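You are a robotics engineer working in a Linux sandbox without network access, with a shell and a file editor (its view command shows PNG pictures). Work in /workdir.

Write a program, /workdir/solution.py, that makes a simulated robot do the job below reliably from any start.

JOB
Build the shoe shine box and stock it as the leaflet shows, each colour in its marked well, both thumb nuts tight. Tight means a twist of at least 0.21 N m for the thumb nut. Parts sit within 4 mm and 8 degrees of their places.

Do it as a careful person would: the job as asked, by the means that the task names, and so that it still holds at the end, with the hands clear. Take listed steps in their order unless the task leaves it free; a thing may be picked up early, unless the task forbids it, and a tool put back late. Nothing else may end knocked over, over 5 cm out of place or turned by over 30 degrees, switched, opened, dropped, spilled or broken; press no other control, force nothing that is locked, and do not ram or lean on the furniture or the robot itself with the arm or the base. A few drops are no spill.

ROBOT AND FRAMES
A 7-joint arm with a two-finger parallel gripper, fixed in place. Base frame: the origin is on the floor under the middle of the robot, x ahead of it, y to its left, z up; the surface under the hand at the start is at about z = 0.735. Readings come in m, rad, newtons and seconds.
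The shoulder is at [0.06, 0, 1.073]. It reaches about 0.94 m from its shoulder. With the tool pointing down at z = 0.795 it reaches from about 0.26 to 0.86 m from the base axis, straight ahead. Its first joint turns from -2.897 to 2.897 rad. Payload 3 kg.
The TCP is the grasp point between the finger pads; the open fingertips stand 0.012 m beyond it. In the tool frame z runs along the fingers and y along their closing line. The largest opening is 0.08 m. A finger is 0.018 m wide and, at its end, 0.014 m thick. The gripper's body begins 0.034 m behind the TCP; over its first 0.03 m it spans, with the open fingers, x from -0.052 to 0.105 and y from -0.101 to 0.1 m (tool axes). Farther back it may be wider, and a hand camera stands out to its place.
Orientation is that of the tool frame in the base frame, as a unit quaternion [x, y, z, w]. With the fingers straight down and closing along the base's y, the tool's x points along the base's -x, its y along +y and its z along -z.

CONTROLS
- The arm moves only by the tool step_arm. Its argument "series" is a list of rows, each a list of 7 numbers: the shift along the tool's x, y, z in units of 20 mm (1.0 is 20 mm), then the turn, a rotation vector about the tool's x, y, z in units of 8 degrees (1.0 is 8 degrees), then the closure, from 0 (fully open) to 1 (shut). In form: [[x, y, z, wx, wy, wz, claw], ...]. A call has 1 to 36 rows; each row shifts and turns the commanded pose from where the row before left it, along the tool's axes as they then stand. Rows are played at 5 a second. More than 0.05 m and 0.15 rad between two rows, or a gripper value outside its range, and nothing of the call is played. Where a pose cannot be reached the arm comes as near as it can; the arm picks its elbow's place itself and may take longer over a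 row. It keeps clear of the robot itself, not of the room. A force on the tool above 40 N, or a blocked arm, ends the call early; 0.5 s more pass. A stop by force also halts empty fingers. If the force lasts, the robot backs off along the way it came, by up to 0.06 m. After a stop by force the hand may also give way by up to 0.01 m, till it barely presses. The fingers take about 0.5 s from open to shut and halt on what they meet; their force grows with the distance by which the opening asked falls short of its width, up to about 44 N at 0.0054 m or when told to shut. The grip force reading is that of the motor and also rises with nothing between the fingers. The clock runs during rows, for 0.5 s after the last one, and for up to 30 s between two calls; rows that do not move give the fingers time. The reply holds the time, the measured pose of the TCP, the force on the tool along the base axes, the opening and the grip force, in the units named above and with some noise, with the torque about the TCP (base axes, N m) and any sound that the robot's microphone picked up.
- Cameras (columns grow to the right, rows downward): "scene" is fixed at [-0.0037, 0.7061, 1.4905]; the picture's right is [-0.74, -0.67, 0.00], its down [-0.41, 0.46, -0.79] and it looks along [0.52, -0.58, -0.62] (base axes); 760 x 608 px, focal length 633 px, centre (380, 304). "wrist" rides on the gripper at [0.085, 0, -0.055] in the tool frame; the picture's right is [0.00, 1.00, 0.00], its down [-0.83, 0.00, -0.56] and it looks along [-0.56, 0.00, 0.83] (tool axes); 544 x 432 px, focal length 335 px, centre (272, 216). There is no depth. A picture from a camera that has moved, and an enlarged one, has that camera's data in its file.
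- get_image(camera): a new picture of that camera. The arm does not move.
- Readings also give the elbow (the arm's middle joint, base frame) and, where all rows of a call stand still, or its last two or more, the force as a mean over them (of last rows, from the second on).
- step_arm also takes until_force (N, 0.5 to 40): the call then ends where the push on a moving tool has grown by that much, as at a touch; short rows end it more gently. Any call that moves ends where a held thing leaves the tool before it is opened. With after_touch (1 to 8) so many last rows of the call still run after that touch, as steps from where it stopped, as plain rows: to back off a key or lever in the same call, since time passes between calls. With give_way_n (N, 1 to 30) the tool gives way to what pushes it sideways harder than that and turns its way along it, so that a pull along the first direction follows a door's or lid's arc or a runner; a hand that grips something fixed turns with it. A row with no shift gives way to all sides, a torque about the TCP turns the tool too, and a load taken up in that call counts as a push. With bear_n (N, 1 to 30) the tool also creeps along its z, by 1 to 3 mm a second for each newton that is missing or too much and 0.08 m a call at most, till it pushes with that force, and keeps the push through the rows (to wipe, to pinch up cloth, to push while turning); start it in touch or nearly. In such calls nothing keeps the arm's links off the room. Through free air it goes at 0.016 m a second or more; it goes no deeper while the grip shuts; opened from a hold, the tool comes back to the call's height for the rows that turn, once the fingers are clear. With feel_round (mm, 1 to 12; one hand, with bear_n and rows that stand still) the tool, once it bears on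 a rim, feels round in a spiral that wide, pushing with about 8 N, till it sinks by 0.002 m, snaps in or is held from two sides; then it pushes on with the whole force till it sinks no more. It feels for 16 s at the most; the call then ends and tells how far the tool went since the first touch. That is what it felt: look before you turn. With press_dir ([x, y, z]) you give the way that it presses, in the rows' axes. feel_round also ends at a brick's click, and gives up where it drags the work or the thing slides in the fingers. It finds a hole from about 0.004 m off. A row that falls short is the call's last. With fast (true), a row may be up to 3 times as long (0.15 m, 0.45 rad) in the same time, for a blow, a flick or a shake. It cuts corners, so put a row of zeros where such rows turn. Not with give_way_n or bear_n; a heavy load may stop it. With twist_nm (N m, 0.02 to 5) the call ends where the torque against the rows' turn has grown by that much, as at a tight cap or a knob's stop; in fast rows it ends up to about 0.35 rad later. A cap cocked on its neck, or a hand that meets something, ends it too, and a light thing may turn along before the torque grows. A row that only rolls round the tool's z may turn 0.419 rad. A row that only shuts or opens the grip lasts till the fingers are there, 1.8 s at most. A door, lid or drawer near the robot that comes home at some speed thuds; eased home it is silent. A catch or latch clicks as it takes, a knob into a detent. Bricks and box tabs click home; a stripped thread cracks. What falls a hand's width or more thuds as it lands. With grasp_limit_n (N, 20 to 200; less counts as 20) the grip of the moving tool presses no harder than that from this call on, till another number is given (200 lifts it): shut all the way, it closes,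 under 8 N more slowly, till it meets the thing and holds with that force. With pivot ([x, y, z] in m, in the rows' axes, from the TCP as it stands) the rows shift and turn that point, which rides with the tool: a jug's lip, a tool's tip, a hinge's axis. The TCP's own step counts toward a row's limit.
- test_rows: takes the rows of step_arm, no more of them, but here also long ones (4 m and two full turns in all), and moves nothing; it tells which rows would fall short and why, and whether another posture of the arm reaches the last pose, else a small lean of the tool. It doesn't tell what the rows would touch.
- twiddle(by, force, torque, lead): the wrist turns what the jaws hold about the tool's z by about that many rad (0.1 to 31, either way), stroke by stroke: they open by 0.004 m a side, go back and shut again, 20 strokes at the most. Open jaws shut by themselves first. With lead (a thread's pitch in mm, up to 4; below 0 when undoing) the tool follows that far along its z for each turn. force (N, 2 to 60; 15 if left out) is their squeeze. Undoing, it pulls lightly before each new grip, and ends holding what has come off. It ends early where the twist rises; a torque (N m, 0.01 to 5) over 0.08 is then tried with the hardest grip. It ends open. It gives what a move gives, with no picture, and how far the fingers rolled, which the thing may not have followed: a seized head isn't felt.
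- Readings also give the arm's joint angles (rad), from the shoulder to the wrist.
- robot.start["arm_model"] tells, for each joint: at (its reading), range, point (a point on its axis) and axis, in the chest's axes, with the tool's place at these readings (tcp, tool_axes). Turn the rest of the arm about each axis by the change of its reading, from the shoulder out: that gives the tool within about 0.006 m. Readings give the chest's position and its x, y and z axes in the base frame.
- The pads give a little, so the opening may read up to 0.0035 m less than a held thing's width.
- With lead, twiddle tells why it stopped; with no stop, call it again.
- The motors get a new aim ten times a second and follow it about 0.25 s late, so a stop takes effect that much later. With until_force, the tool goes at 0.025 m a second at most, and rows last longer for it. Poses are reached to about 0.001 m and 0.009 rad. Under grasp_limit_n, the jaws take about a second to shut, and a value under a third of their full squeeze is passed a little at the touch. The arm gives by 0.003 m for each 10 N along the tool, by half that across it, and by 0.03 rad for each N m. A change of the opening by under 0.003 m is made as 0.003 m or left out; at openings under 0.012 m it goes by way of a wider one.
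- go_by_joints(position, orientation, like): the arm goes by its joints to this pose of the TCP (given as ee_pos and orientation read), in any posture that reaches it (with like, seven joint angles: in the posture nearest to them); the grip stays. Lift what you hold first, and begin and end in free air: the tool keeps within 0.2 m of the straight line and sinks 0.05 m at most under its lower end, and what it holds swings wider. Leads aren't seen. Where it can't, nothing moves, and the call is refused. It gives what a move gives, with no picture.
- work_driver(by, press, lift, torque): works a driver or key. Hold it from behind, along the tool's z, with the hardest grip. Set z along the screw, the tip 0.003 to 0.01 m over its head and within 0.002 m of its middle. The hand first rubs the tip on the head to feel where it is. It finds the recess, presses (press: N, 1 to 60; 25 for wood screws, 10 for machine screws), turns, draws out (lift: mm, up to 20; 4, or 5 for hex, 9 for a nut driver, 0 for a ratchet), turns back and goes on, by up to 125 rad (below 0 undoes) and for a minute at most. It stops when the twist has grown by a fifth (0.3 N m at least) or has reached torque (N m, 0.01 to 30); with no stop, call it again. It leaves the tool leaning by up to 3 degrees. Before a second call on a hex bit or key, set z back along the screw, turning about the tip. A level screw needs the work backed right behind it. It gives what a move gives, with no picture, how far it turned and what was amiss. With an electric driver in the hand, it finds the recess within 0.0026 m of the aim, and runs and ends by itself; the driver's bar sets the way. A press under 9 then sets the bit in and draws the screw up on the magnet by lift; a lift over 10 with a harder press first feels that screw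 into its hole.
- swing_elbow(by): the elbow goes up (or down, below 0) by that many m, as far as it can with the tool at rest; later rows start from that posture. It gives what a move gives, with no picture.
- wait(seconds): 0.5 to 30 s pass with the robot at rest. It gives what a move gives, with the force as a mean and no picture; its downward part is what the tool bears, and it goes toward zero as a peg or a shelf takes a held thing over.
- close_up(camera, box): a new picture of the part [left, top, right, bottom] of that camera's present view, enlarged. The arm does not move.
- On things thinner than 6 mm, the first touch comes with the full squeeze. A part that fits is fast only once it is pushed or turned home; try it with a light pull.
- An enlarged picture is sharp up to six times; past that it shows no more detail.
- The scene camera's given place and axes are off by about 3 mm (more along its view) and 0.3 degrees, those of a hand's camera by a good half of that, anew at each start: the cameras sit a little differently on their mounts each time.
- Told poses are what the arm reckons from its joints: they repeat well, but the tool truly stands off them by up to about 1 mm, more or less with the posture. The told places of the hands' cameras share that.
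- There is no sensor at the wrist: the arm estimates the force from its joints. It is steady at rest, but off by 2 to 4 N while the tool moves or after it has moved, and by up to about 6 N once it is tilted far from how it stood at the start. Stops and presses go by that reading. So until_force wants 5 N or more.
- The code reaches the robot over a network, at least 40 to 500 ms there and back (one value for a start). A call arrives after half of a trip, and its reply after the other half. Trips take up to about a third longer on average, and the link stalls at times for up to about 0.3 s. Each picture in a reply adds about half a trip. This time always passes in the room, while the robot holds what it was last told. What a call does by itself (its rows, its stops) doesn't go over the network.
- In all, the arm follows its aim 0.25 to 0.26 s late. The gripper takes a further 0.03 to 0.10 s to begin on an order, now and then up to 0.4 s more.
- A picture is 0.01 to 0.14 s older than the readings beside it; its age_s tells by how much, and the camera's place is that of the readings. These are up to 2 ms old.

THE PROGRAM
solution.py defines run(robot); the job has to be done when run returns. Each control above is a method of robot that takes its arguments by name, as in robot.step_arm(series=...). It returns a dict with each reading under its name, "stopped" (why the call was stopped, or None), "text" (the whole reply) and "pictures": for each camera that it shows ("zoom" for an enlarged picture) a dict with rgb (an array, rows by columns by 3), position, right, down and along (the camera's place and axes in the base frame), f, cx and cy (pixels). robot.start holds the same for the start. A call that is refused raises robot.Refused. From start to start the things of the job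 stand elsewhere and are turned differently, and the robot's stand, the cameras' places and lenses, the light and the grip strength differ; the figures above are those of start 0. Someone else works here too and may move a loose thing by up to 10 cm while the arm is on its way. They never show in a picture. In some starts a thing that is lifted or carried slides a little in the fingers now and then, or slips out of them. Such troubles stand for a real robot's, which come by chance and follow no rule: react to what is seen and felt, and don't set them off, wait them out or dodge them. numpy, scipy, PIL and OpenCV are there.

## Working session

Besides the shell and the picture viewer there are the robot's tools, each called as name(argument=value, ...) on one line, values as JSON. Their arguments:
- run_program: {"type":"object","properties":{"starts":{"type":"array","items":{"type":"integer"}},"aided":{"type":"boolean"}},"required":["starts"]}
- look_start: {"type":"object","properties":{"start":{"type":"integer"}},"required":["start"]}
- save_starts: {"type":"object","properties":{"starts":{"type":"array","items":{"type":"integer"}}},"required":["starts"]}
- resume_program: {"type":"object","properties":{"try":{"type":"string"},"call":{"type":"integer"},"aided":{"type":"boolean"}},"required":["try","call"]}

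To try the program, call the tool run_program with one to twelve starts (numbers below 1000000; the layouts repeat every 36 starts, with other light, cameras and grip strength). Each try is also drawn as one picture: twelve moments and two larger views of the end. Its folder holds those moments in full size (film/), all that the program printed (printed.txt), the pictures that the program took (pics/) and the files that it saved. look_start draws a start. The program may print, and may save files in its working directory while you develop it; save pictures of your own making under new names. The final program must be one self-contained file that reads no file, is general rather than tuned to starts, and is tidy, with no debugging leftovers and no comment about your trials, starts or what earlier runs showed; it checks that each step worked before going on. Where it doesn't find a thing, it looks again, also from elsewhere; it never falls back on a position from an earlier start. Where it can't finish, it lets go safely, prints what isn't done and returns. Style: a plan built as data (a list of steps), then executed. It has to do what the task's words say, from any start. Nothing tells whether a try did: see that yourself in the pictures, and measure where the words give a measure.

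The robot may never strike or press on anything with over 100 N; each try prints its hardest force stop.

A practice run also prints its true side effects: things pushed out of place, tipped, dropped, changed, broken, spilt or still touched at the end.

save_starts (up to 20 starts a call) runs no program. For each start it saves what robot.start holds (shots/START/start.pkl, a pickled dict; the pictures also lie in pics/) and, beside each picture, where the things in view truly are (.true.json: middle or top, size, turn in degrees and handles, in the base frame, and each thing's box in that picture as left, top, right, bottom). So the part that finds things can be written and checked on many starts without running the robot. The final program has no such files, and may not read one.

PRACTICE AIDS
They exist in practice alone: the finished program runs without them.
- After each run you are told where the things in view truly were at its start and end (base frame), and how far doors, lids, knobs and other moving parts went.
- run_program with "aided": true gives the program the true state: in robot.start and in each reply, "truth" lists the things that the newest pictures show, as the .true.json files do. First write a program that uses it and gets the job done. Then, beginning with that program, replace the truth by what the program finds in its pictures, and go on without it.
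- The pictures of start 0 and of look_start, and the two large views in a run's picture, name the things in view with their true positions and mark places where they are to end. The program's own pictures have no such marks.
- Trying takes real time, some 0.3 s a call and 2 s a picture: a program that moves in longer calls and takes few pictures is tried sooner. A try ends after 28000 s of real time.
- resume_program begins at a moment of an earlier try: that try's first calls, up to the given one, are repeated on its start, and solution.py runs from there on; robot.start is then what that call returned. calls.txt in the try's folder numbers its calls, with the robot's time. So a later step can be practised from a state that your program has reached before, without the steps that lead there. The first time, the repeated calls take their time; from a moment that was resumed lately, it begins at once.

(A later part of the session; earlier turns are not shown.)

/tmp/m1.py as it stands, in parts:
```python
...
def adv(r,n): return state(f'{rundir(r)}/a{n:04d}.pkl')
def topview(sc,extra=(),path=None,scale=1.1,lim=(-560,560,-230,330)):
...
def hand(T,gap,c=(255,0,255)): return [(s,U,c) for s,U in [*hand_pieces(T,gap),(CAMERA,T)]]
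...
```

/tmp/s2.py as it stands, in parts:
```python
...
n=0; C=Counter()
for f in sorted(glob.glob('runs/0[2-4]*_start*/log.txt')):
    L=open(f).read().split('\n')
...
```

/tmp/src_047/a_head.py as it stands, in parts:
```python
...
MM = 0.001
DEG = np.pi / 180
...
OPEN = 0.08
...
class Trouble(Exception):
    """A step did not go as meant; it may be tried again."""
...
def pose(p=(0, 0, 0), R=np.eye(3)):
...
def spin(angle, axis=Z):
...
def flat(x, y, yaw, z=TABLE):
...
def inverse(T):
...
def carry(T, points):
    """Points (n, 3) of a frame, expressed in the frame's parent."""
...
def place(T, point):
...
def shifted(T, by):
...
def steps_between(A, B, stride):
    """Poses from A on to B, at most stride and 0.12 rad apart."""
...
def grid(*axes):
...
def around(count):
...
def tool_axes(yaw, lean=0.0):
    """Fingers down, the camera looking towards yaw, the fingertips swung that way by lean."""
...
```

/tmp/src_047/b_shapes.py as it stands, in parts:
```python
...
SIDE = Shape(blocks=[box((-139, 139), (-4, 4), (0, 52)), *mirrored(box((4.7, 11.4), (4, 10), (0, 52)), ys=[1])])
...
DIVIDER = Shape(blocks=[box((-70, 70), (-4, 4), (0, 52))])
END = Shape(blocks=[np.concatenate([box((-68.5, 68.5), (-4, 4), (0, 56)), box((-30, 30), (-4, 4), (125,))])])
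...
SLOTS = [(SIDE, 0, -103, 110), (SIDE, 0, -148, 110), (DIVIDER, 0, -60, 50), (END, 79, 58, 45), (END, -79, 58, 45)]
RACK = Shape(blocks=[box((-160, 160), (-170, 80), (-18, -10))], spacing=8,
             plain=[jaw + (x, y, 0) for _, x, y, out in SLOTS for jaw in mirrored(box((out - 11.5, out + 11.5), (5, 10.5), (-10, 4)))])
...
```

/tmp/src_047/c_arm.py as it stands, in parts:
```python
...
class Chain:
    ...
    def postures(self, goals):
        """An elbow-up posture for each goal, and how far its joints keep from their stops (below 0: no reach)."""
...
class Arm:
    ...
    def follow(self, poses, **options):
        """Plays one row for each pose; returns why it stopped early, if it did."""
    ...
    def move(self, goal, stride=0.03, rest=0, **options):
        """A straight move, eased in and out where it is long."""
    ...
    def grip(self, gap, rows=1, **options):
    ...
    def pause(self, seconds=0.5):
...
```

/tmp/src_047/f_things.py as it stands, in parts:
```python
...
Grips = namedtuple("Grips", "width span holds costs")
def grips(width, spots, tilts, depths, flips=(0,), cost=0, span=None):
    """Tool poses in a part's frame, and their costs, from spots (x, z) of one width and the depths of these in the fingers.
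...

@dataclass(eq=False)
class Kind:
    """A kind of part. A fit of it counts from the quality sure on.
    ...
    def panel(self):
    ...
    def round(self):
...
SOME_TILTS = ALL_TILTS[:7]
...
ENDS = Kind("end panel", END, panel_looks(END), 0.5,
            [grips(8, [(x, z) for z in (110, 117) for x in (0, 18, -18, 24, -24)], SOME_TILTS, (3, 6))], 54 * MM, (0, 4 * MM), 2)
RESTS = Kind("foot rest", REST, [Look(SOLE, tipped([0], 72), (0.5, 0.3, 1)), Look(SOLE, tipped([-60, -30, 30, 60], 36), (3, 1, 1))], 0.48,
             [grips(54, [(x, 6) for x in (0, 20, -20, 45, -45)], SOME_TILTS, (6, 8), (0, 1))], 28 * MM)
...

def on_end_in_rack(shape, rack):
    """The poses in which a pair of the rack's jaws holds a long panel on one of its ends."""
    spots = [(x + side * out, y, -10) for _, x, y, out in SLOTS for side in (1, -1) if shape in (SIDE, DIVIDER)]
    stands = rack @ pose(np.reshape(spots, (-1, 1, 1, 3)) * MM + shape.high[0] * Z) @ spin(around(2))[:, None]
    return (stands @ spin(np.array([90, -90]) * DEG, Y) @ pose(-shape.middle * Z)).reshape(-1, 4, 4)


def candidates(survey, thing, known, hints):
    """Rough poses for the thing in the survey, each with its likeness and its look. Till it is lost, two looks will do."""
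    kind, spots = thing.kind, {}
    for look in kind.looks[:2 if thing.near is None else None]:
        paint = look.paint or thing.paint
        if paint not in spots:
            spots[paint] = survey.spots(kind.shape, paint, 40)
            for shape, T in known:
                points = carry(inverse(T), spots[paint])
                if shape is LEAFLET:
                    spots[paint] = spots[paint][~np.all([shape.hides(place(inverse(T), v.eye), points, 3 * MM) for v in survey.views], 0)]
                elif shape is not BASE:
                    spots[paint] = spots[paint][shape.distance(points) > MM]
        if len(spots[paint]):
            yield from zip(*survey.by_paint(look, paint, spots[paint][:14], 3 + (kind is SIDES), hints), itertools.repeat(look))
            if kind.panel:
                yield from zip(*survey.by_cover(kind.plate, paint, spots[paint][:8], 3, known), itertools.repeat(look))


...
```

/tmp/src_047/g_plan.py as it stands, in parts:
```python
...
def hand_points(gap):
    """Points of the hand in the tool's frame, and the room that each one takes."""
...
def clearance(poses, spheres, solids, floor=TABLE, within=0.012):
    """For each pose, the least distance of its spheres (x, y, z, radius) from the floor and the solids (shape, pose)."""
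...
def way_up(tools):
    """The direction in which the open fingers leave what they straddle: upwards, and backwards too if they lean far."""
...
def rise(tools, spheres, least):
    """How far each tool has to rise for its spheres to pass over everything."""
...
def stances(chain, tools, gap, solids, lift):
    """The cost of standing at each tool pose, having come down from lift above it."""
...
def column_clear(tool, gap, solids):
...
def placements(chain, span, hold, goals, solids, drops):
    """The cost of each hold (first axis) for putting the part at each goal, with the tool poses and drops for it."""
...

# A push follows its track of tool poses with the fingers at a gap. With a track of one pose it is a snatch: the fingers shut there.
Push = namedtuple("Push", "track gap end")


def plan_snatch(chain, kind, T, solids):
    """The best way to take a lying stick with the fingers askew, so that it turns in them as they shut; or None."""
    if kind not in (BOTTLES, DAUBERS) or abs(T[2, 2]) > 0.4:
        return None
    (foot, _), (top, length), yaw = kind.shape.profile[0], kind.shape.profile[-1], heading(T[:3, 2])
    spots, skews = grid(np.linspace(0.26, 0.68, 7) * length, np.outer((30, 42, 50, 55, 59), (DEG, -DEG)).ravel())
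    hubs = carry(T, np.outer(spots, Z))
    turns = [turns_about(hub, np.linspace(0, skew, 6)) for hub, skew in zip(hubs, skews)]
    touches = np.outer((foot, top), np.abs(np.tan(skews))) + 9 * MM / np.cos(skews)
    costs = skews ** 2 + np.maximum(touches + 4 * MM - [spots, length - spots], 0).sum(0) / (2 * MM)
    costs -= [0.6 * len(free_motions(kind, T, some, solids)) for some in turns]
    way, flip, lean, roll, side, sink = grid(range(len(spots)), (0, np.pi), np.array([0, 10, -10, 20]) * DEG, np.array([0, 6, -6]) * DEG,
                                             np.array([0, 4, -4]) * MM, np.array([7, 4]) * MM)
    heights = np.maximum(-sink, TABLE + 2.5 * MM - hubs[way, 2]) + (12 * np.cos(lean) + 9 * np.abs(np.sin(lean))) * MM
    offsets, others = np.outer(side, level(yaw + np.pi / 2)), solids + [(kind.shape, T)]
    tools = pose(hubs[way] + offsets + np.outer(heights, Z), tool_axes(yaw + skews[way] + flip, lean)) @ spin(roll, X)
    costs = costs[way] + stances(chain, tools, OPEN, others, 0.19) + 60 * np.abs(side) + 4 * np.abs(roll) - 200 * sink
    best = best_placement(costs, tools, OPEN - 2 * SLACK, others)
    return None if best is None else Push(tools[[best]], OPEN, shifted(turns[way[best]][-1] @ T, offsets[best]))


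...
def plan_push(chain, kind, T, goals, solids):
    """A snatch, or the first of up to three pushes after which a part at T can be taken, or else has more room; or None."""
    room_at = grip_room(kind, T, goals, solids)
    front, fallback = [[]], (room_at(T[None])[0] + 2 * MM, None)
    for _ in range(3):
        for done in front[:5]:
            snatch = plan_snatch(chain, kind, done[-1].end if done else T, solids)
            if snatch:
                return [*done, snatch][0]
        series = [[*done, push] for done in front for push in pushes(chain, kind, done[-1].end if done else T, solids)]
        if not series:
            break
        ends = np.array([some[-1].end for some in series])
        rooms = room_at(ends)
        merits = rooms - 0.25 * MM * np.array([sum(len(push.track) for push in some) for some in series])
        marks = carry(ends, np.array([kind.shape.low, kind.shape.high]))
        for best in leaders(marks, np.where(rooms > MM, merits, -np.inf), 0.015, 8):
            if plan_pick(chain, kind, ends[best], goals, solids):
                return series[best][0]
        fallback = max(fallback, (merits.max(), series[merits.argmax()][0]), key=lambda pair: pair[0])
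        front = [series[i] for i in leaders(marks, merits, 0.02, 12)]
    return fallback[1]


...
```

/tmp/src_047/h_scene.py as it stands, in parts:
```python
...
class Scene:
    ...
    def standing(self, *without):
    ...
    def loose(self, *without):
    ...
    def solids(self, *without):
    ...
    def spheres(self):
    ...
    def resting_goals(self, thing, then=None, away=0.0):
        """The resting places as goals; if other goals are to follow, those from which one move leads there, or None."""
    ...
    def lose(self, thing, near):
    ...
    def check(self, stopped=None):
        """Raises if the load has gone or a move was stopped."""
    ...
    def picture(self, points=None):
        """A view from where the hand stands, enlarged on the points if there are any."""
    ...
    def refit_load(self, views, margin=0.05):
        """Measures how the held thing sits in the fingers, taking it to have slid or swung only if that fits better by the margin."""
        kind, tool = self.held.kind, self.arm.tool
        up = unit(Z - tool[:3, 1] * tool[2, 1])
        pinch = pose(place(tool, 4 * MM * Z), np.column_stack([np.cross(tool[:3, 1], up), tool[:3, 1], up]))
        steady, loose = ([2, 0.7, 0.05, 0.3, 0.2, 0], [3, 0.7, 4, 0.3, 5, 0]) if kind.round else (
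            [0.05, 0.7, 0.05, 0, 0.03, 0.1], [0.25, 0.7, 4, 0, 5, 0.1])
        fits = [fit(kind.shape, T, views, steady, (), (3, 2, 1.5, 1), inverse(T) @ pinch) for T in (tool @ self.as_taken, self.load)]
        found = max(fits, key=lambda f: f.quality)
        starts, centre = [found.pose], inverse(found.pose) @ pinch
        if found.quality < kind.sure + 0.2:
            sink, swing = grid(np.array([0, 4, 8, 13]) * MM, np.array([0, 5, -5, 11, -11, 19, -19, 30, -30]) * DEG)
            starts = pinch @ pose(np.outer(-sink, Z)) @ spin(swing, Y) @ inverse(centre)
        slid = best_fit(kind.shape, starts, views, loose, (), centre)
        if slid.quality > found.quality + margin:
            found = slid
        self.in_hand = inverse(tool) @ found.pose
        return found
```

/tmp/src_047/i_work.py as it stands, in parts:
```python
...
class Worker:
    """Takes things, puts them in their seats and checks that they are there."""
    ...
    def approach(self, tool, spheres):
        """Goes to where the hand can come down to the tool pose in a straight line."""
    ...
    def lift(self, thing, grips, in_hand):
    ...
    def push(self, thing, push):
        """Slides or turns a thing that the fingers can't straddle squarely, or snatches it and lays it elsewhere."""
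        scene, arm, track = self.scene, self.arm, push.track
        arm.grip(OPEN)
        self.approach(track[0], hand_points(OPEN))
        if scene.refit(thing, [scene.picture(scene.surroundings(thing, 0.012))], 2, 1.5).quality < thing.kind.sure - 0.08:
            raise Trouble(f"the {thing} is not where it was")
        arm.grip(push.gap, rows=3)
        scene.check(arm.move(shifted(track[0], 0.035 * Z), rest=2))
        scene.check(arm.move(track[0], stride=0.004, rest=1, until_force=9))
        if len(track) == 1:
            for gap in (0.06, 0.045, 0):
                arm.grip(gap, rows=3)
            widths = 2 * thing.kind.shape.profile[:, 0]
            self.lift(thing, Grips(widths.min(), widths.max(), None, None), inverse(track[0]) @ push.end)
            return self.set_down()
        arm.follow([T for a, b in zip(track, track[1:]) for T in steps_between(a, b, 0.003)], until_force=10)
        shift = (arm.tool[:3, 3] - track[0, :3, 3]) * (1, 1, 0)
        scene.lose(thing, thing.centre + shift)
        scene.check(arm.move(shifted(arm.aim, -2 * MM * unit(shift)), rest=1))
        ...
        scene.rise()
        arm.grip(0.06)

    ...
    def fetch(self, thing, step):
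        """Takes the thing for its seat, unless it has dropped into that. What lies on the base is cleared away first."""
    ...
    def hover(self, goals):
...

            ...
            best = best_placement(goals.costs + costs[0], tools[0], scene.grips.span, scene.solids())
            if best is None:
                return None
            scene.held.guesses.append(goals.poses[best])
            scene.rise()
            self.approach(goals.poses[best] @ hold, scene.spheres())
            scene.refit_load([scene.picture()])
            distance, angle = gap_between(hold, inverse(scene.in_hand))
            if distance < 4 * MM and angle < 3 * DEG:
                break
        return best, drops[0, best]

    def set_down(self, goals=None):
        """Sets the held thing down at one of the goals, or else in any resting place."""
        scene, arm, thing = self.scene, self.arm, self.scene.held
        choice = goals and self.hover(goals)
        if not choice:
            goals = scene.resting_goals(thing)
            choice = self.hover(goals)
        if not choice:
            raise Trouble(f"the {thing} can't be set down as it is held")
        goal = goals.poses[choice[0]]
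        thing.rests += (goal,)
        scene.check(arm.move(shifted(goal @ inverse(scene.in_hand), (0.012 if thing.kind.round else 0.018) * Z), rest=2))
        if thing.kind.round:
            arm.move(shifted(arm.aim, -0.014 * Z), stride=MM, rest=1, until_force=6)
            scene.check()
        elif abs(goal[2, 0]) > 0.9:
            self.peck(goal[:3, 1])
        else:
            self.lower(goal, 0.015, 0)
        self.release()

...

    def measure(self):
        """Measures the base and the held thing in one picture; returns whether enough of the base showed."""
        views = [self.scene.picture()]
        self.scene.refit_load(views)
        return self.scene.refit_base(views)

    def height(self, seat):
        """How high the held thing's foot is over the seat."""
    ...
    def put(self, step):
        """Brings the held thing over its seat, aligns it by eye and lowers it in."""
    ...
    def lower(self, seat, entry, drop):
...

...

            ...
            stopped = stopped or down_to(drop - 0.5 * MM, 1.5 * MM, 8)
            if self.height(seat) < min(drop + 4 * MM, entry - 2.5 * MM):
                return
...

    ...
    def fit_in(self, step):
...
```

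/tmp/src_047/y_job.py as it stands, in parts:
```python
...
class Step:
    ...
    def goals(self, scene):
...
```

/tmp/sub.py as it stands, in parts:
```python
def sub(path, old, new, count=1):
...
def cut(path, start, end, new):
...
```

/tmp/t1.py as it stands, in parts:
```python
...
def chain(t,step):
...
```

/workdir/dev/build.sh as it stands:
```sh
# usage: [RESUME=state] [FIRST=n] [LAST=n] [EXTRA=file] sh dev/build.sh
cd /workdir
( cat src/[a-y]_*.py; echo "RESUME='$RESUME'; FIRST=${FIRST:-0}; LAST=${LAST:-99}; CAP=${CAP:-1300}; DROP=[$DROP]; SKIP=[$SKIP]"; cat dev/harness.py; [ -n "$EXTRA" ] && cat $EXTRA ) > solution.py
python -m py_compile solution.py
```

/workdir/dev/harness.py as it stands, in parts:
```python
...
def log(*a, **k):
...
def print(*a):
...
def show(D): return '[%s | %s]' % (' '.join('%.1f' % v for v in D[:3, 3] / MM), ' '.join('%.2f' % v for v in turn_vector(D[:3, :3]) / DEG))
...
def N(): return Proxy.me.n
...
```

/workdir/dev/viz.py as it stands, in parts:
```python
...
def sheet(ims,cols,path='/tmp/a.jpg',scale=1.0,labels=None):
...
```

View /tmp/a.jpg

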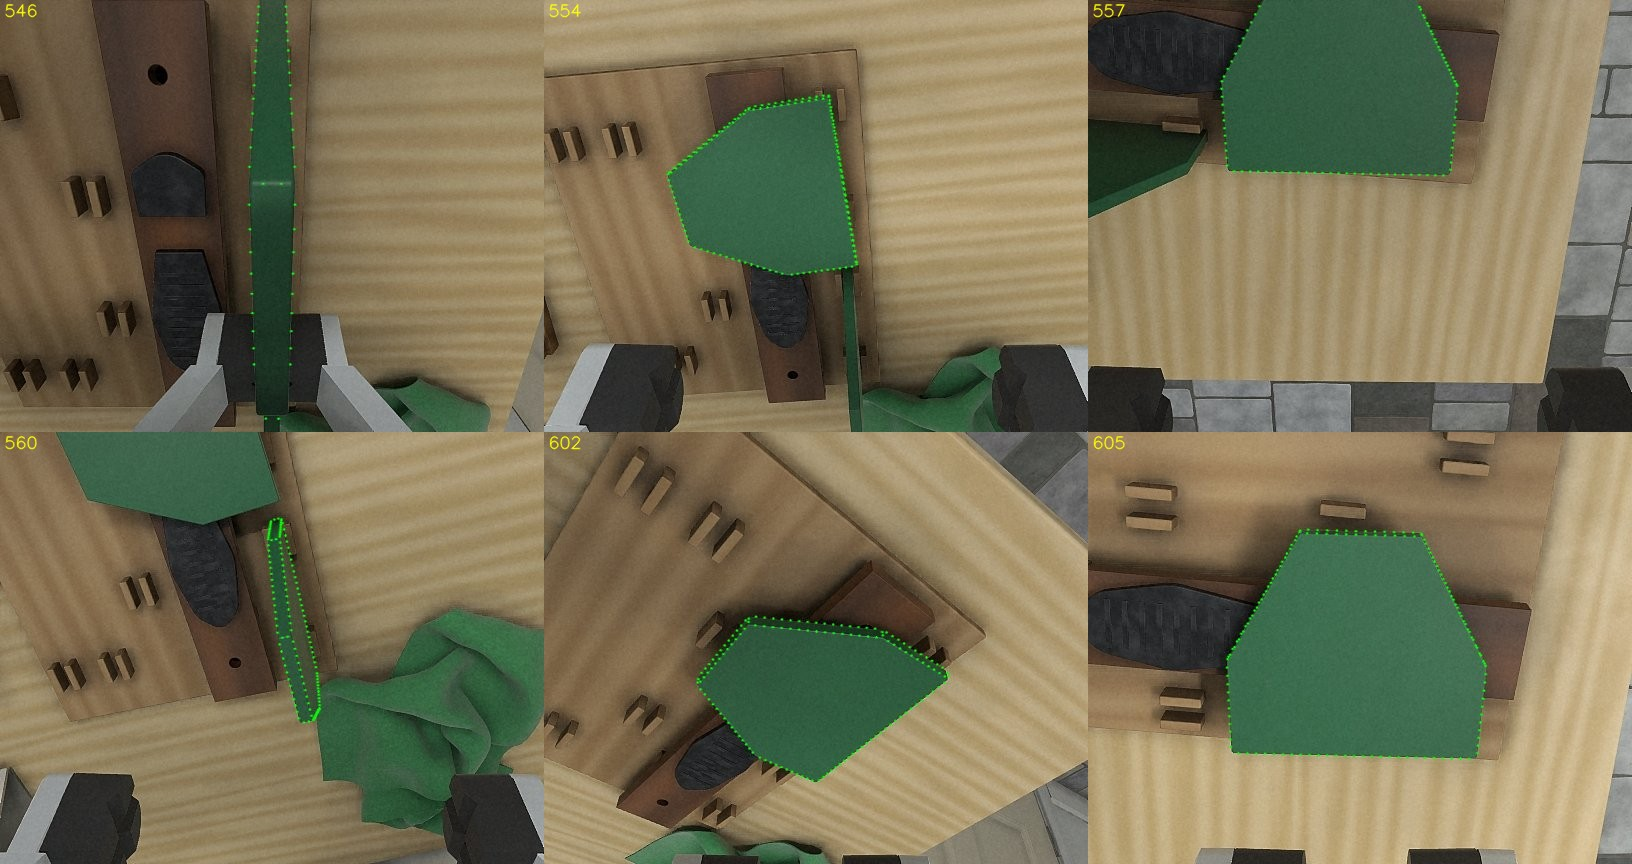

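```bash
cd /workdir && sed -i 's/runs\/0\[2-4\]\*/runs\/0[2-9]*/' /tmp/s2.py && python /tmp/s2.py
```

```text
027_start20 end panel rows 
027_start7 rest onto the studs: the wooden foot rest rows  [0.281, 0.031, 0.109] -> [0.274, -0.064, 0.042] tilt 109 -> 20 yaw -33.0 -> -66.0 (tcp [0.48 0.34 0.95])
032_start34 end panel jump  [0.147, 0.653, 0.816] -> [0.161, 0.604, 0.766] tilt 118 -> 80 yaw -176.0 -> 178.0 (tcp [0.34 0.61 1.12])
033_start78 side panel, cleats inward: the red side panel rows  [0.216, 0.549, 0.799] -> [0.217, 0.55, 0.769] tilt 1 -> 0 yaw 47.0 -> 47.0 (tcp [0.23 0.56 0.97])
033_start78 side panel, cleats inward: the red side panel rows 
033_start84 end panel rows 
033_start86 side panel, cleats inward: the red side panel rows 
033_start97 end panel rows 
043_start134 side panel, cleats inward: the red side panel rows  [0.257, 0.53, 0.799] -> [0.252, 0.525, 0.769] tilt 0 -> 0 yaw 48.0 -> 48.0 (tcp [0.24 0.51 0.88])
043_start141 end panel rows  [0.136, 0.606, 0.835] -> [0.153, 0.623, 0.805] tilt 0 -> 0 yaw 45.0 -> 46.0 (tcp [0.15 0.62 1.03])
043_start143 rest onto the studs: the black foot rest rows  [0.494, 0.39, 0.943] -> [0.495, 0.39, 0.883] tilt 0 -> 0 yaw -44.0 -> -28.0 (tcp [0.49 0.39 0.95])
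050_start117 side panel, cleats inward: the red side panel rows  [0.275, 0.606, 0.798] -> [0.283, 0.614, 0.769] tilt 0 -> 0 yaw 41.0 -> 41.0 (tcp [0.3  0.62 0.9 ])
050_start117 end panel rows  [0.129, 0.667, 0.818] -> [0.162, 0.64, 0.778] tilt 10 -> 86 yaw 50.0 -> 45.0 (tcp [0.13 0.69 1.04])
050_start130 rest onto the studs: the black foot rest rows 
050_start131 rest onto the studs: the black foot rest rows  [0.16, 0.713, 0.792] -> [0.158, 0.715, 0.762] tilt 0 -> 0 yaw 41.0 -> 40.0 (tcp [0.16 0.71 0.86])
050_start140 between the cleats: the yellow divider rows 
82 [(('between the cleats: the yellow divider', 'rows'), 1), (('bottle', 'jump'), 2), (('bottle', 'rows'), 7), (('dauber', 'jump'), 8), (('dauber', 'rows'), 9), (('end panel', 'jump'), 1), (('end panel', 'rows'), 5), (('rest onto the studs: the black foot rest', 'rows'), 3), (('rest onto the studs: the wooden foot rest', 'rows'), 1), (('side panel, cleats inward: the red side panel', 'rows'), 5), (('thumb nut', 'jump'), 1), (('thumb nut', 'rows'), 10), (('tin', 'rows'), 10)]
```

```bash
cd /workdir && f() { awk -v a=$2 -v b=$3 'match($0,/#[0-9]+/){n=substr($0,RSTART+1,RLENGTH-1)+0} n>=a&&n<=b' runs/050_start$1/log.txt | grep -v -E 'base True|refit' | cut -c1-175; }; f 115 228 280; echo; f 116 305 345; echo; f 124 312 352
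```

```text
   #234 shut gap 23.2 force [-1.4  -2.65  0.14]
   T #235 held brown dauber in tool [-13.4   0.   26.1], believed [-10.6   0.   21.4] tilt 0
   #236 lifted gap 22.8
   #236 gap 22.8
   #237 load q0.52 n78 [8.6 1.0 -6.9 | 0.47 -5.70 0.02]
   #243 load q0.55 n89 [-8.4 -0.1 7.8 | -0.20 5.68 -0.01]
   #246 load q0.60 n89 [-0.2 0.1 0.1 | 0.10 0.13 -0.02]
   #247 load q0.59 n88 [-0.0 0.0 -0.0 | 0.04 -0.05 0.00]
   #249 load q0.55 n88 [0.1 -0.1 0.0 | -0.05 0.02 -0.00]
   #253 step_arm: stopped in row 4: the force on the tool changed by as much as was asked; the commanded pose now lies on the ro [-3.7, 1.0, 2.8] [0.0, -0.2, 0.12]
   #254 stirred [-37.7 0.9 19.7 | 0.20 0.04 44.83] force [-1.5 -0.7  4.7]
   #255 step_arm: stopped in row 4: the force on the tool changed by as much as was asked; the commanded pose now lies on the ro [-1.5, -0.6, 1.9] [0.04, 0.04, 0.07]
   #256 stirred [-37.4 1.2 19.6 | 0.26 -0.05 44.84] force [-1.7  0.4  5.6]
   #257 step_arm: stopped in row 5: the force on the tool changed by as much as was asked; the commanded pose now lies on the ro [-0.7, 1.5, 1.1] [-0.01, -0.18, 0.12]
   #258 stirred [-37.1 1.3 19.6 | 0.30 -0.01 44.94] force [0.  0.6 4.7]
!! #258 a dauber into its well: the brown dauber stops 6 mm over its seat
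STEP 6 brown a dauber into its well call 259 cpu 54
   #262 load q0.54 n89 [-0.3 -0.3 0.0 | -0.27 0.26 -0.00]
   #265 load q0.56 n88 [-0.3 -0.0 0.0 | -0.06 0.28 -0.00]
   #266 load q0.58 n88 [-0.5 0.0 0.0 | 0.03 0.40 0.00]
   #268 load q0.52 n88 [-0.4 0.0 0.0 | 0.02 0.30 -0.00]
   #272 step_arm: stopped in row 4: the force on the tool changed by as much as was asked; the commanded pose now lies on the ro [-0.7, 1.0, 2.6] [-0.02, 0.01, 0.17]
   #273 stirred [-38.1 0.7 19.5 | 0.17 -0.02 44.95] force [0.5 0.4 6.1]
   #274 step_arm: stopped in row 4: the force on the tool changed by as much as was asked; the commanded pose now lies on the ro [-1.2, 0.9, 2.0] [-0.06, -0.1, 0.17]
   #275 stirred [-37.5 0.8 19.5 | 0.23 -0.04 45.11] force [-2.7  0.4  5.3]
   #276 step_arm: stopped in row 4: the force on the tool changed by as much as was asked; the commanded pose now lies on the ro [-3.0, 0.0, 1.4] [-0.02, -0.04, 0.1]
   #277 stirred [-37.2 1.2 19.4 | 0.18 -0.06 44.96] force [ 0.1 -0.5  5.7]
!! #277 a dauber into its well: the brown dauber stops 5 mm over its seat
STEP 6 brown a dauber into its well call 278 cpu 55
!! #280 set down brown dauber

   #309 shut gap 22.7 force [ 1.65  0.67 -1.12]
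   T #310 held black dauber in tool [ 3.3 -0.3 23.8], believed [ 3.7  0.  23.9] tilt 0
   #311 lifted gap 22.7
   #311 gap 22.7
   #312 load q0.61 n88 [0.5 0.3 -0.0 | 0.10 -0.13 0.00]
   #316 load q0.65 n88 [-0.1 0.2 0.0 | 0.07 0.03 0.00]
   #317 load q0.65 n88 [0.0 -0.1 -0.0 | -0.05 -0.02 -0.00]
   #319 load q0.56 n88 [5.2 -0.2 -0.7 | -0.09 -3.41 0.00]
   #321 step_arm: stopped in row 9: the force on the tool changed by as much as was asked; the commanded pose now lies on the ro [-0.9, 1.4, 1.5] [-0.02, -0.25, 0.11]
   #322 stirred [-39.1 -40.2 28.6 | 0.21 -0.20 134.82] force [-0.2  2.6  8.4]
   #323 step_arm: stopped in row 4: the force on the tool changed by as much as was asked; the commanded pose now lies on the ro [-0.4, 1.5, 1.6] [-0.06, 0.02, 0.05]
   #324 stirred [-38.1 -41.0 28.5 | -0.08 -0.03 134.95] force [0.6 3.2 4.1]
   T #325 held black dauber in tool [ 5.  -0.1 21.7], believed [ 0.9  0.2 25.2] tilt 8
   #325 stirred [-39.3 -39.3 27.3 | 0.12 -0.21 134.83] force [-0.1  3.6 13. ]
   #326 step_arm: stopped in row 4: the force on the tool changed by as much as was asked; the commanded pose now lies on the ro [0.0, 1.7, 2.6] [-0.11, -0.02, 0.02]
   #327 stirred [-40.6 -37.2 27.0 | 0.40 -0.45 134.83] force [0.4 1.4 4.9]
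   T #328 held brown dauber in tool [-21.4 -28.3  40.5], believed [ 0.9  0.2 25.2] tilt 0
   #328 stirred [-41.5 -36.0 26.4 | 0.69 -0.68 135.08] force [0.1 2.8 9.9]
   #329 step_arm: stopped in row 3: the force on the tool changed by as much as was asked; the commanded pose now lies on the ro [-0.1, 2.3, 2.9] [-0.17, 0.06, 0.1]
   T #329 held black dauber in tool [ 7.2  0.2 20.3], believed [ 0.9  0.2 25.2] tilt 15
   #330 stirred [-40.1 -37.4 26.3 | 0.33 -0.29 134.95] force [-0.8  2.2  5. ]
!! #330 a dauber into its well: the black dauber stops 12 mm over its seat
STEP 8 black a dauber into its well call 331 cpu 63
   #334 load q0.64 n84 [-18.5 0.5 5.0 | 0.39 14.99 0.03]
   #337 load q0.71 n85 [-0.0 0.1 0.0 | 0.19 0.10 -0.00]
   #338 load q0.71 n85 [-0.0 0.0 0.0 | 0.05 0.08 -0.00]
   #340 load q0.62 n86 [0.1 -0.0 -0.0 | 0.05 0.03 -0.00]
   #344 release at [-38.3 -42.1 14.3 | 0.11 0.42 119.89] force [0.8 1.3 2.5]

   #318 shut gap 22.8 force [1.06 1.92 1.23]
   T #319 held black dauber in tool [ 0.2 -0.1 23.7], believed [ 0.   0.  24.2] tilt 0
   #320 lifted gap 22.8
   #320 gap 22.8
   #321 load q0.43 n100 [-0.0 0.1 0.0 | 0.09 -0.03 -0.00]
   #325 load q0.54 n101 [0.0 -0.4 -0.0 | -0.28 -0.00 -0.00]
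   #326 load q0.55 n101 [0.0 -0.0 0.0 | -0.01 0.02 0.00]
   #328 load q0.46 n102 [8.3 -0.0 -0.0 | -0.09 -7.08 0.00]
   #330 step_arm: stopped in row 9: the force on the tool changed by as much as was asked; the commanded pose now lies on the ro [2.4, 0.0, 1.2] [-0.09, 0.12, -0.07]
   #331 stirred [-39.3 -39.3 28.8 | 0.56 -0.28 119.91] force [1.3 3.1 8.4]
   #332 step_arm: stopped in row 4: the force on the tool changed by as much as was asked; the commanded pose now lies on the ro [0.1, 1.5, 1.8] [-0.19, 0.05, 0.04]
   T #332 held black dauber in tool [ 1.6  0.  22.6], believed [-3.  -0.1 24.6] tilt 12
   T #333 held brown dauber in tool [-35.3 -20.6  34.7], believed [-3.  -0.1 24.6] tilt 0
   T #333 held black dauber in tool [ 2.2  0.7 23.6], believed [-3.  -0.1 24.6] tilt 14
   #333 stirred [-41.2 -35.7 28.0 | 0.81 -0.75 119.91] force [3.4 2.5 5.5]
   T #334 held brown dauber in tool [-34.2 -20.6  34. ], believed [-3.  -0.1 24.6] tilt 0
   T #334 held black dauber in tool [ 3.2  0.6 22.7], believed [-3.  -0.1 24.6] tilt 15
   #334 stirred [-41.9 -34.8 27.1 | 1.18 -0.84 119.82] force [ 3.1  2.2 10.6]
   #335 step_arm: stopped in row 3: the force on the tool changed by as much as was asked; the commanded pose now lies on the ro [-0.1, 0.8, 3.7] [-0.13, 0.08, -0.04]
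   T #335 held brown dauber in tool [-32.7 -20.5  33.4], believed [-3.  -0.1 24.6] tilt 0
   T #335 held black dauber in tool [ 3.5  0.4 22.2], believed [-3.  -0.1 24.6] tilt 17
   T #336 held brown dauber in tool [-31.5 -20.4  33.4], believed [-3.  -0.1 24.6] tilt 0
   T #336 held black dauber in tool [ 4.5  0.5 22. ], believed [-3.  -0.1 24.6] tilt 19
   #336 stirred [-42.9 -32.2 26.2 | 1.30 -1.03 119.84] force [1.1 3.1 4.9]
   #337 step_arm: stopped in row 4: the force on the tool changed by as much as was asked; the commanded pose now lies on the ro [0.0, 0.6, 1.6] [-0.2, 0.14, -0.18]
   T #337 held brown dauber in tool [-29.9 -20.1  32.9], believed [-3.  -0.1 24.6] tilt 0
   T #337 held black dauber in tool [ 4.9  0.2 21.5], believed [-3.  -0.1 24.6] tilt 21
   T #338 held brown dauber in tool [-28.5 -20.1  32.9], believed [-3.  -0.1 24.6] tilt 0
   T #338 held black dauber in tool [ 5.2  0.8 22.1], believed [-3.  -0.1 24.6] tilt 21
   #338 stirred [-44.2 -29.5 25.3 | 1.42 -1.10 119.96] force [2.4 2.1 5.5]
!! #338 a dauber into its well: the black dauber stops 11 mm over its seat
   T #339 held brown dauber in tool [-28.5 -20.1  32.9], believed [-3.  -0.1 24.6] tilt 0
   T #339 held black dauber in tool [ 5.2  0.8 22.1], believed [-3.  -0.1 24.6] tilt 21
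STEP 8 black a dauber into its well call 339 cpu 72
   #342 load q0.55 n94 [-19.2 0.3 8.2 | -0.09 13.88 0.03]
   #345 load q0.64 n89 [-4.6 0.1 -2.6 | 0.60 8.39 0.03]
   #349 load q0.64 n89 [-0.1 0.0 0.0 | 0.02 0.05 -0.00]
   #350 load q0.63 n89 [-0.0 0.0 0.0 | 0.01 0.04 -0.00]
   #352 load q0.54 n89 [0.3 -0.1 -0.0 | -0.05 -0.10 0.00]
```

```bash
cd /workdir && f() { awk -v a=$2 -v b=$3 'match($0,/#[0-9]+/){n=substr($0,RSTART+1,RLENGTH-1)+0} n>=a&&n<=b' runs/050_start$1/log.txt | grep -v -E 'refit' | cut -c1-165; }; f 118 398 430; echo; f 131 722 812 | grep -v -E 'load|base|gap'
```

```text
   #400 shut gap 7.5 force [-0.22 -0.6   3.97]
   T #401 held red side panel in tool [24.  3. 37.], believed [24.  3. 20.] tilt 0
   #402 lifted gap 7.2
   #402 gap 7.2
   #403 load q0.77 n65 [1.2 -0.1 -17.5 | 0.01 -0.37 -0.01]
   #407 load q0.82 n66 [-0.0 -0.0 -0.0 | -0.00 -0.00 0.05]
   #408 load q0.81 n66 [0.0 0.0 -0.0 | -0.00 -0.00 0.02]
   #408 base True q0.84 [0.5 0.6 0.7 | 0.02 0.00 0.04]
   #410 load q0.74 n66 [-0.0 0.0 -0.0 | 0.00 -0.00 -0.04]
   #410 base True q0.80 [0.1 -0.2 0.4 | -0.02 0.06 0.08]
   #421 settled [-0.2 -0.2 -0.1 | -0.31 -0.13 -0.04]
   T #422 held red side panel in tool [21.9  2.8 38.4], believed [23.   2.8 37.6] tilt 3
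   #422 stirred [0.1 -75.3 60.4 | -0.03 -0.06 -0.31] force [-1.2  0.   1.5]
   #423 step_arm: stopped in row 6: the force on the tool changed by as much as was asked; the commanded pose now lies on the ro [-1.5, 0.2, 0.8] [-0.17, -0.03, 0.15
   T #423 held red side panel in tool [19.5  2.1 39.6], believed [23.   2.8 37.6] tilt 8
   #424 stirred [-0.0 -75.6 50.4 | 0.02 -0.08 -0.39] force [0.  0.7 1.2]
   #425 step_arm: stopped in row 4: the force on the tool changed by as much as was asked; the commanded pose now lies on the ro [-0.1, 0.4, 3.9] [-0.15, 0.25, -0.05
   #426 stirred [-1.0 -75.3 42.7 | 0.21 0.02 -0.05] force [-3.3  0.6  4.7]
   #427 step_arm: stopped in row 3: the force on the tool changed by as much as was asked; the commanded pose now lies on the ro [-1.5, 0.3, 1.9] [-0.03, 0.17, 0.01]
   #428 stirred [-0.1 -74.5 41.9 | 0.26 -0.04 -0.06] force [-2.2  2.1  6. ]
!! #428 the near side panel, cleats inward: the red side panel stops 28 mm over its seat
STEP 11  the near side panel, cleats inward call 429 cpu 74

   #730 step_arm: stopped in row 5: the held thing left the tool; the commanded pose is now the measured one [0.1, 1.4, -2.6] [0.02, -0.04, 0.11]
   T #730 held thumb nut in tool [-0.7  0.2 27.4], believed [0.  0.  7.5] tilt 0
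!! #730 lost yellow thumb nut near [0.82 0.2  0.76]
!! #730 a thumb nut onto its stud: the yellow thumb nut has left the fingers
STEP 19  a thumb nut onto its stud call 731 cpu 104
   #741 locate yellow thumb nut q0.76 n175 [-0.1 0.4 0.6 | 0.12 -0.07 -0.00] tilt 0
   #747 locate yellow thumb nut q0.76 n175 [0.1 0.2 -0.1 | 0.30 -0.02 -0.00] tilt 0
   #747 advance yellow thumb nut at [445.0 154.3 8.1 | -0.20 0.10 61.42] cpu 105
   T #756 held thumb nut in tool [-0.6  0.2  7.6], believed [0.  0.  7.5] tilt 0
   #759 step_arm: stopped in row 5: the held thing left the tool; the commanded pose is now the measured one [-1.3, -0.3, -1.0] [0.24, -0.1, 0.17]
   T #759 thumb nut moved [0.822, 0.198, 0.781] -> [0.783, 0.226, 0.757] tilt 0 -> 89 yaw 37.0 -> 152.0 (tcp [0.82 0.2  0.88])
!! #759 lost yellow thumb nut near [0.82 0.2  0.83]
!! #759 a thumb nut onto its stud: the yellow thumb nut has left the fingers
STEP 19  a thumb nut onto its stud call 760 cpu 106
   #770 locate yellow thumb nut q0.08 n174 [-1.0 0.6 0.2 | 3.75 4.19 0.03] tilt 6
!! #770 lost yellow thumb nut near [0.82 0.2  0.83]
   #779 identify ['yellow thumb nut [0.78 0.23 0.76] t89']
   #788 locate yellow thumb nut q0.71 n349 [0.1 -0.2 0.0 | 0.90 0.59 0.00] tilt 90
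   #797 locate yellow thumb nut q0.68 n349 [0.1 0.3 -0.3 | -0.04 0.06 -0.00] tilt 90
   #797 advance yellow thumb nut at [399.8 137.4 22.0 | 16.31 -119.51 -118.57] cpu 110
   T #806 held thumb nut in tool [1.1 0.  5.1], believed [2.5 0.  5. ] tilt 90
!! #807 set down yellow thumb nut
```

```bash
cd /workdir && cat > /tmp/e1.py <<'EOF'
import sys; sys.path.insert(0,'/tmp')
from sub import *
sub('src/i_work.py', '''            if self.height(seat) < min(drop + 4 * MM, entry - 2.5 * MM):''', '''            if self.height(seat) < min(drop + (entry / 2 if kind.round else 4 * MM), entry - 2.5 * MM):''')
sub('src/i_work.py', '''    def measure(self):
        """Measures the base and the held thing in one picture; returns whether enough of the base showed."""
        views = [self.scene.picture()]
        self.scene.refit_load(views)
''', '''    def measure(self):
        """Measures the base and the held thing in one picture; returns whether enough of the base showed."""
        views = [self.scene.picture()]
        self.scene.refit_load(views, margin=0.11)
''')

# rims
sub('src/f_things.py', '''@dataclass(eq=False)
class Kind:''', '''def rim(spots):
    """Frames at spots (x, z, tilt) on a panel's rim and at their mirror images, with x along the rim and z into the panel."""
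    x, z, tilt = np.array(spots).T
    frames = flat(x * MM, 0, 0 * x, z * MM) @ pose(R=tool_axes(0 * x, tilt * DEG))
    return np.concatenate([frames, spin(np.pi) @ frames])


END_RIM = rim([(0, 125, 0), (19, 125, 0), (-49, 90.5, 61), (-41, 105, 61), (-57, 76, 61), (-68.5, 45, 90),
               (0, 0, 180), (18, 0, 180), (36, 0, 180)])
ODD_FEET = {SIDE: rim([(-139, 26, 90)]), DIVIDER: rim([(-70, 26, 90)]), END: rim([(0, 125, 0), (-52.5, 84.5, 61)])}


def rim_grips(frames):
    """Grips on a panel's faces from all round its rim."""
    holds = frames[:, None, None] @ pose(8 * MM * Z) @ spin(np.array([0, 15, -15, 30, -30]) * DEG, Y)[:, None] @ spin(around(2))
    return Grips(8 * MM, 8 * MM, holds.reshape(-1, 4, 4), np.full(len(frames) * 10, 4))


@dataclass(eq=False)
class Kind:''')
sub('src/f_things.py', '''            [grips(8, [(x, z) for z in (110, 117) for x in (0, 18, -18, 24, -24)], SOME_TILTS, (3, 6))], 54 * MM, (0, 4 * MM), 2)''',
'''            [grips(8, [(x, z) for z in (110, 117) for x in (0, 18, -18, 24, -24)], SOME_TILTS, (3, 6))],
            54 * MM, (0, 4 * MM), 2, (rim_grips(END_RIM[:len(END_RIM) // 2]),))''')
cut('src/f_things.py', 'def on_end_in_rack', 'def candidates', '''def on_end_in_rack(shape, rack):
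    """The poses in which one pair of the rack's jaws holds a panel on an edge that isn't its foot."""
    spots = np.array([(x + side * out, y, -10) for _, x, y, out in SLOTS for side in (1, -1)]) * MM
    return (rack @ pose(spots[:, None, None]) @ spin(around(2))[:, None] @ inverse(ODD_FEET[shape])).reshape(-1, 4, 4) if shape in ODD_FEET else []


''')

sub('src/g_plan.py', '''# A push follows its track of tool poses with the fingers at a gap. With a track of one pose it is a snatch: the fingers shut there.
Push = namedtuple("Push", "track gap end")
''', '''# A push follows its track of tool poses with the fingers at a gap. If it has grips, the fingers then shut on the part.
Push = namedtuple("Push", "track gap end grips", defaults=[None])
''')
sub('src/g_plan.py', '''    return None if best is None else Push(tools[[best]], OPEN, shifted(turns[way[best]][-1] @ T, offsets[best]))
''', '''    if best is None:
        return None
    return Push(tools[[best]], OPEN, shifted(turns[way[best]][-1] @ T, offsets[best]), Grips(2 * foot, 2 * kind.shape.high[0], None, None))


def plan_scoop(chain, kind, T, goals, solids):
    """The best way to get one finger under a raised edge of an end panel and tip the panel up between the fingers; or None."""
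    if kind is not ENDS:
        return None
    frames = END_RIM @ spin(np.pi * ((T @ END_RIM)[:, 2, 1] < 0))
    lengths, slopes = carry(inverse(frames), END.corners)[..., 2].max(1), np.arcsin(-(T @ frames)[:, 2, 2])
    spot, roll, bite, skew, flip = grid(range(len(frames)), np.array([39, 33, 27]) * DEG, np.array([16, 11, 7]) * MM,
                                        np.array([0, 15, -15]) * DEG, (0, np.pi))
    share, swing = np.linspace(0, 1, 9)[:, None], np.arcsin(36 * MM / lengths[spot])
    hinges, rising = T @ frames[spot] @ pose(np.outer(lengths[spot], Z) - 4 * MM * Y), 57 * DEG - swing - slopes[spot]
    parts = hinges @ spin(share * np.maximum(rising, 0), X) @ inverse(hinges) @ T
    askew = (1 - share) * (np.pi / 2 - roll - slopes[spot]) + share * swing
    pads = parts @ frames[spot] @ pose(-4 * MM * Y) @ spin(askew, X) @ spin(skew, Y)
    depths = (1 - share) * bite + share * 20 * MM - 12 * MM
    tracks = np.swapaxes(pads @ pose(depths[..., None] * Z + (OPEN / 2 - 3 * MM * (share == 0))[..., None] * Y) @ spin(flip), 0, 1)
    ends = hinges @ spin(np.maximum(rising, 0) + swing, X) @ inverse(hinges) @ T
    balance = np.abs(place(inverse(frames), 55 * MM * Z)[:, 0]) / 0.02 + 1.5 * (1 + frames[:, 2, 2])
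    costs = stances(chain, tracks[:, 0], OPEN, solids + [(END, T)], 0.19) + balance[spot] - 8 * roll - 250 * bite + 3 * np.abs(skew)
    for best in np.argsort(costs)[:min(np.isfinite(costs).sum(), 30)]:
        track, hold = tracks[best], inverse(ends[best]) @ tracks[best, -1]
        if (column_clear(track[0], OPEN, solids) and np.isfinite(stances(chain, track[-1], OPEN, solids, 0.12))
                and clearance(track, hand_points(OPEN), solids).min() > 0.8 * MM
                and np.isfinite(placements(chain, 8 * MM, hold[None], goals.poses, solids, (0,))[0]).any()):
            return Push(track, OPEN, ends[best], Grips(8 * MM, 8 * MM, None, None))
    return None
''')
sub('src/g_plan.py', '''            snatch = plan_snatch(chain, kind, done[-1].end if done else T, solids)
            if snatch:
                return [*done, snatch][0]
''', '''            there = done[-1].end if done else T
            last = plan_snatch(chain, kind, there, solids) or plan_scoop(chain, kind, there, goals, solids)
            if last:
                return [*done, last][0]
''')
sub('src/i_work.py', '''        scene.check(arm.move(shifted(track[0], 0.035 * Z), rest=2))
        scene.check(arm.move(track[0], stride=0.004, rest=1, until_force=9))
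        if len(track) == 1:
            for gap in (0.06, 0.045, 0):
                arm.grip(gap, rows=3)
            widths = 2 * thing.kind.shape.profile[:, 0]
            self.lift(thing, Grips(widths.min(), widths.max(), None, None), inverse(track[0]) @ push.end)
            return self.set_down()
        arm.follow([T for a, b in zip(track, track[1:]) for T in steps_between(a, b, 0.003)], until_force=10)
''', '''        scene.check(arm.move(shifted(track[0], 0.035 * way_up(track[0])), rest=2))
        scene.check(arm.move(track[0], stride=0.004, rest=1, until_force=9))
        arm.follow([T for a, b in zip(track, track[1:]) for T in steps_between(a, b, 0.003)], until_force=10)
        if push.grips:
            for gap in (0.06, 0.045, 0.025, 0):
                arm.grip(gap, rows=3)
            self.lift(thing, push.grips, inverse(track[-1]) @ push.end)
            return self.set_down()
''')
sub('src/h_scene.py', '''[0.25, 0.7, 4, 0, 5, 0.1])
''', '''[0.25, 0.7, 4, 0, 5, 0.1])
        if self.grips.holds is None:
            loose[0], margin = 3, 0
''')
EOF
python /tmp/e1.py && cat > /tmp/q2.py <<'EOF'
import sys; sys.path.insert(0,'/tmp')
from m1 import *
for r,n in (('050_117',605),):
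  w=adv(r,n); sc=w.scene; t=[t for t in sc.things if t.kind is ENDS and not t.step][0]
  t0=time.time(); g=sc.resting_goals(t); print(len(g.poses))
  p=plan_scoop(w.arm.chain,t.kind,t.pose,g,sc.solids(t)); print(time.time()-t0)
  if p:
    print(show(inverse(p.end)@p.track[-1])); 
    for T in p.track: print(show(inverse(t.pose)@T), T[2,:3])
    sheet([topview(sc,hand(p.track[0],OPEN)+[(END,p.end,(0,255,255))],scale=2,lim=(-700,-100,-300,200))],1)
EOF
export OMP_NUM_THREADS=1 OPENBLAS_NUM_THREADS=1; python /tmp/q2.py
```

```text
102
0.5386881828308105
[19.0 0.0 111.7 | 180.00 0.00 0.00]
[19.0 -16.4 93.9 | -129.38 -0.00 -0.00] [-0.001  0.629 -0.777]
[19.0 -28.3 90.5 | -128.63 -0.00 -0.00] [-0.001  0.619 -0.785]
[19.0 -38.3 88.5 | -127.88 -0.00 -0.00] [-0.001  0.609 -0.793]
[19.0 -48.0 85.6 | -127.13 -0.00 -0.00] [-0.001  0.598 -0.801]
[19.0 -57.5 81.7 | -126.38 -0.00 -0.00] [-0.001  0.588 -0.809]
[19.0 -66.7 77.1 | -125.63 -0.00 -0.00] [-0.001  0.577 -0.817]
[19.0 -75.5 71.5 | -124.88 -0.00 -0.00] [-0.001  0.566 -0.824]
[19.0 -83.7 65.2 | -124.13 -0.00 -0.00] [-0.001  0.556 -0.831]
[19.0 -91.5 58.1 | -123.38 -0.00 -0.00] [-0.001  0.545 -0.839]
```

```bash
cd /workdir && cat > /tmp/x3.py <<'EOF'
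ATTEMPTS = 40
_put = Worker.put
_count = [0]
def _drop(s, step):
    sc, arm = s.scene, s.arm
    if _count[0] >= TRIALS: raise SystemExit
    rng = np.random.default_rng(SEED + _count[0]); _count[0] += 1; _fails[0] = 0
    t = sc.held
    side = rng.choice(SIDES_)
    slot = sc.fixtures[RACK] @ pose(np.array([79 * rng.choice([-1, 1]), 58, -10]) * MM)
    others = [o for o in sc.standing() if o.kind is ENDS and np.linalg.norm(o.pose[:3, 3] - slot[:3, 3]) < 0.06]
    if others: slot = sc.fixtures[RACK] @ pose(place(inverse(sc.fixtures[RACK]), slot[:3, 3]) * (-1, 1, 1))
    goal = slot @ pose(np.array([rng.uniform(-15, 15), rng.uniform(-12, 12) + OFF, rng.uniform(45, 80)]) * MM) @ spin(rng.uniform(-20, 20) * DEG) @ spin(side * rng.uniform(12, 25) * DEG, X)
    tools = goal @ spin(around(2)) @ inverse(sc.in_hand)
    tool = tools[arm.chain.postures(tools)[1].argmax()]
    sc.rise(); s.approach(tool, sc.spheres()); arm.move(tool, rest=2)
    arm.claw = 0.0; sc.held = None; sc.lose(t, place(goal, END.middle)); t.guesses = []
    arm.follow([arm.aim] * 3 + [shifted(arm.aim, 0.02 * k * Z) for k in range(1, 5)]); arm.pause(1.5)
    tr = arm.robot.get_image(camera='wrist').get('truth') or []
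    log('!! #%d STAGED DROP %d' % (N(), _count[0]), [((place(inverse(sc.fixtures[RACK]), x['centre']) / MM).round().tolist(), x.get('tilt')) for x in tr if 'green' in x['name']])
    s.wanted = t
    raise Trouble('dropped')
Worker.put = _drop
_fails = [0]
def _again(s, step):
    _fails[0] += 1
    if _fails[0] > 4: raise SystemExit
    t = getattr(s, 'wanted', None)
    if t is None: return Worker.fit_in(s, step)
    if s.scene.held: s.set_down()
    s.fetch(t, step)
    log('!! #%d RECOVERED' % N())
    s.put(step)
STEP13.action = _again
Worker.undone = lambda self, plan: [STEP13]
EOF
grep -h 'STEP 13' runs/050_start{125,138,139}/log.txt; (echo "SEED=1; TRIALS=3; SIDES_=[1]; OFF=0"; cat /tmp/x3.py) > /tmp/x3a.py; ls runs/050_start125/s04*
```

```text
STEP 13  an end panel into its slots call 472 cpu 83
STEP 13  an end panel into its slots call 476 cpu 86
STEP 13  an end panel into its slots call 456 cpu 75
runs/050_start125/s0427.pkl
runs/050_start125/s0471.pkl
```

```bash
cd /workdir && RESUME="050:125:471:13:15" CAP=1500 EXTRA=/tmp/x3a.py sh dev/build.sh
```

```text
(no output)
```

resume_program(try="050_start125", call=471, aided=true)

```text
start 125: the program ran to its end; ended at 1398 s after 212 calls; force stops 0; side effects: none; picture: runs/051_start125/film.png
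truly, at the start (base frame, m): shine box base middle [0.47, 0.252, 0.818], turned -50.0 degrees; green end panel middle [0.089, 0.485, 0.805], turned 50.0 degrees; red side panel middle [0.26, 0.443, 0.769], turned 50.0 degrees; green end panel middle [0.191, 0.605, 0.805], turned 50.0 degrees; red side panel middle [0.295, 0.414, 0.769], turned 50.0 degrees; yellow divider middle [0.23, 0.469, 0.769], turned 50.0 degrees; foot rest middle [0.184, 0.507, 0.762], turned 50.0 degrees; black polish tin middle [0.487, -0.01, 0.75], turned 16.0 degrees; black dauber middle [0.681, 0.036, 0.787], turned 39.0 degrees; brown polish tin middle [0.755, -0.096, 0.753], turned 58.0 degrees; brown dauber middle [0.553, 0.026, 0.787], turned -122.0 degrees; cream polish tin middle [0.772, 0.096, 0.753], turned 145.0 degrees; cream dauber middle [0.851, 0.028, 0.787], turned -174.0 degrees; blue bottle middle [0.623, 0.076, 0.789], turned -168.0 degrees; white bottle middle [0.631, -0.047, 0.789], turned -20.0 degrees; thumb nut middle [0.819, -0.025, 0.751], turned 80.0 degrees
truly, at the end (base frame, m): shine box base middle [0.47, 0.252, 0.818], turned -50.0 degrees; green end panel middle [0.146, 0.458, 0.776], turned 48.0 degrees; red side panel middle [0.415, 0.206, 0.775], turned -50.0 degrees; green end panel middle [0.663, 0.029, 0.805], turned -43.0 degrees; red side panel middle [0.525, 0.299, 0.775], turned 130.0 degrees; yellow divider middle [0.47, 0.252, 0.775], turned 40.0 degrees; foot rest middle [0.185, 0.507, 0.762], turned 50.0 degrees; black polish tin middle [0.467, 0.201, 0.773], turned -48.0 degrees; black dauber middle [0.413, 0.254, 0.793], turned 109.0 degrees; brown polish tin middle [0.522, 0.246, 0.773], turned 128.0 degrees; brown dauber middle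 [0.446, 0.282, 0.793], turned 8.0 degrees; cream polish tin middle [0.527, 0.184, 0.773], turned 169.0 degrees; cream dauber middle [0.479, 0.308, 0.793], turned 46.0 degrees; blue bottle middle [0.387, 0.298, 0.795], turned 127.0 degrees; white bottle middle [0.439, 0.341, 0.795], turned -10.0 degrees; thumb nut middle [0.819, -0.025, 0.751], turned 80.0 degrees
left [13] calls 683 cpu 474
```

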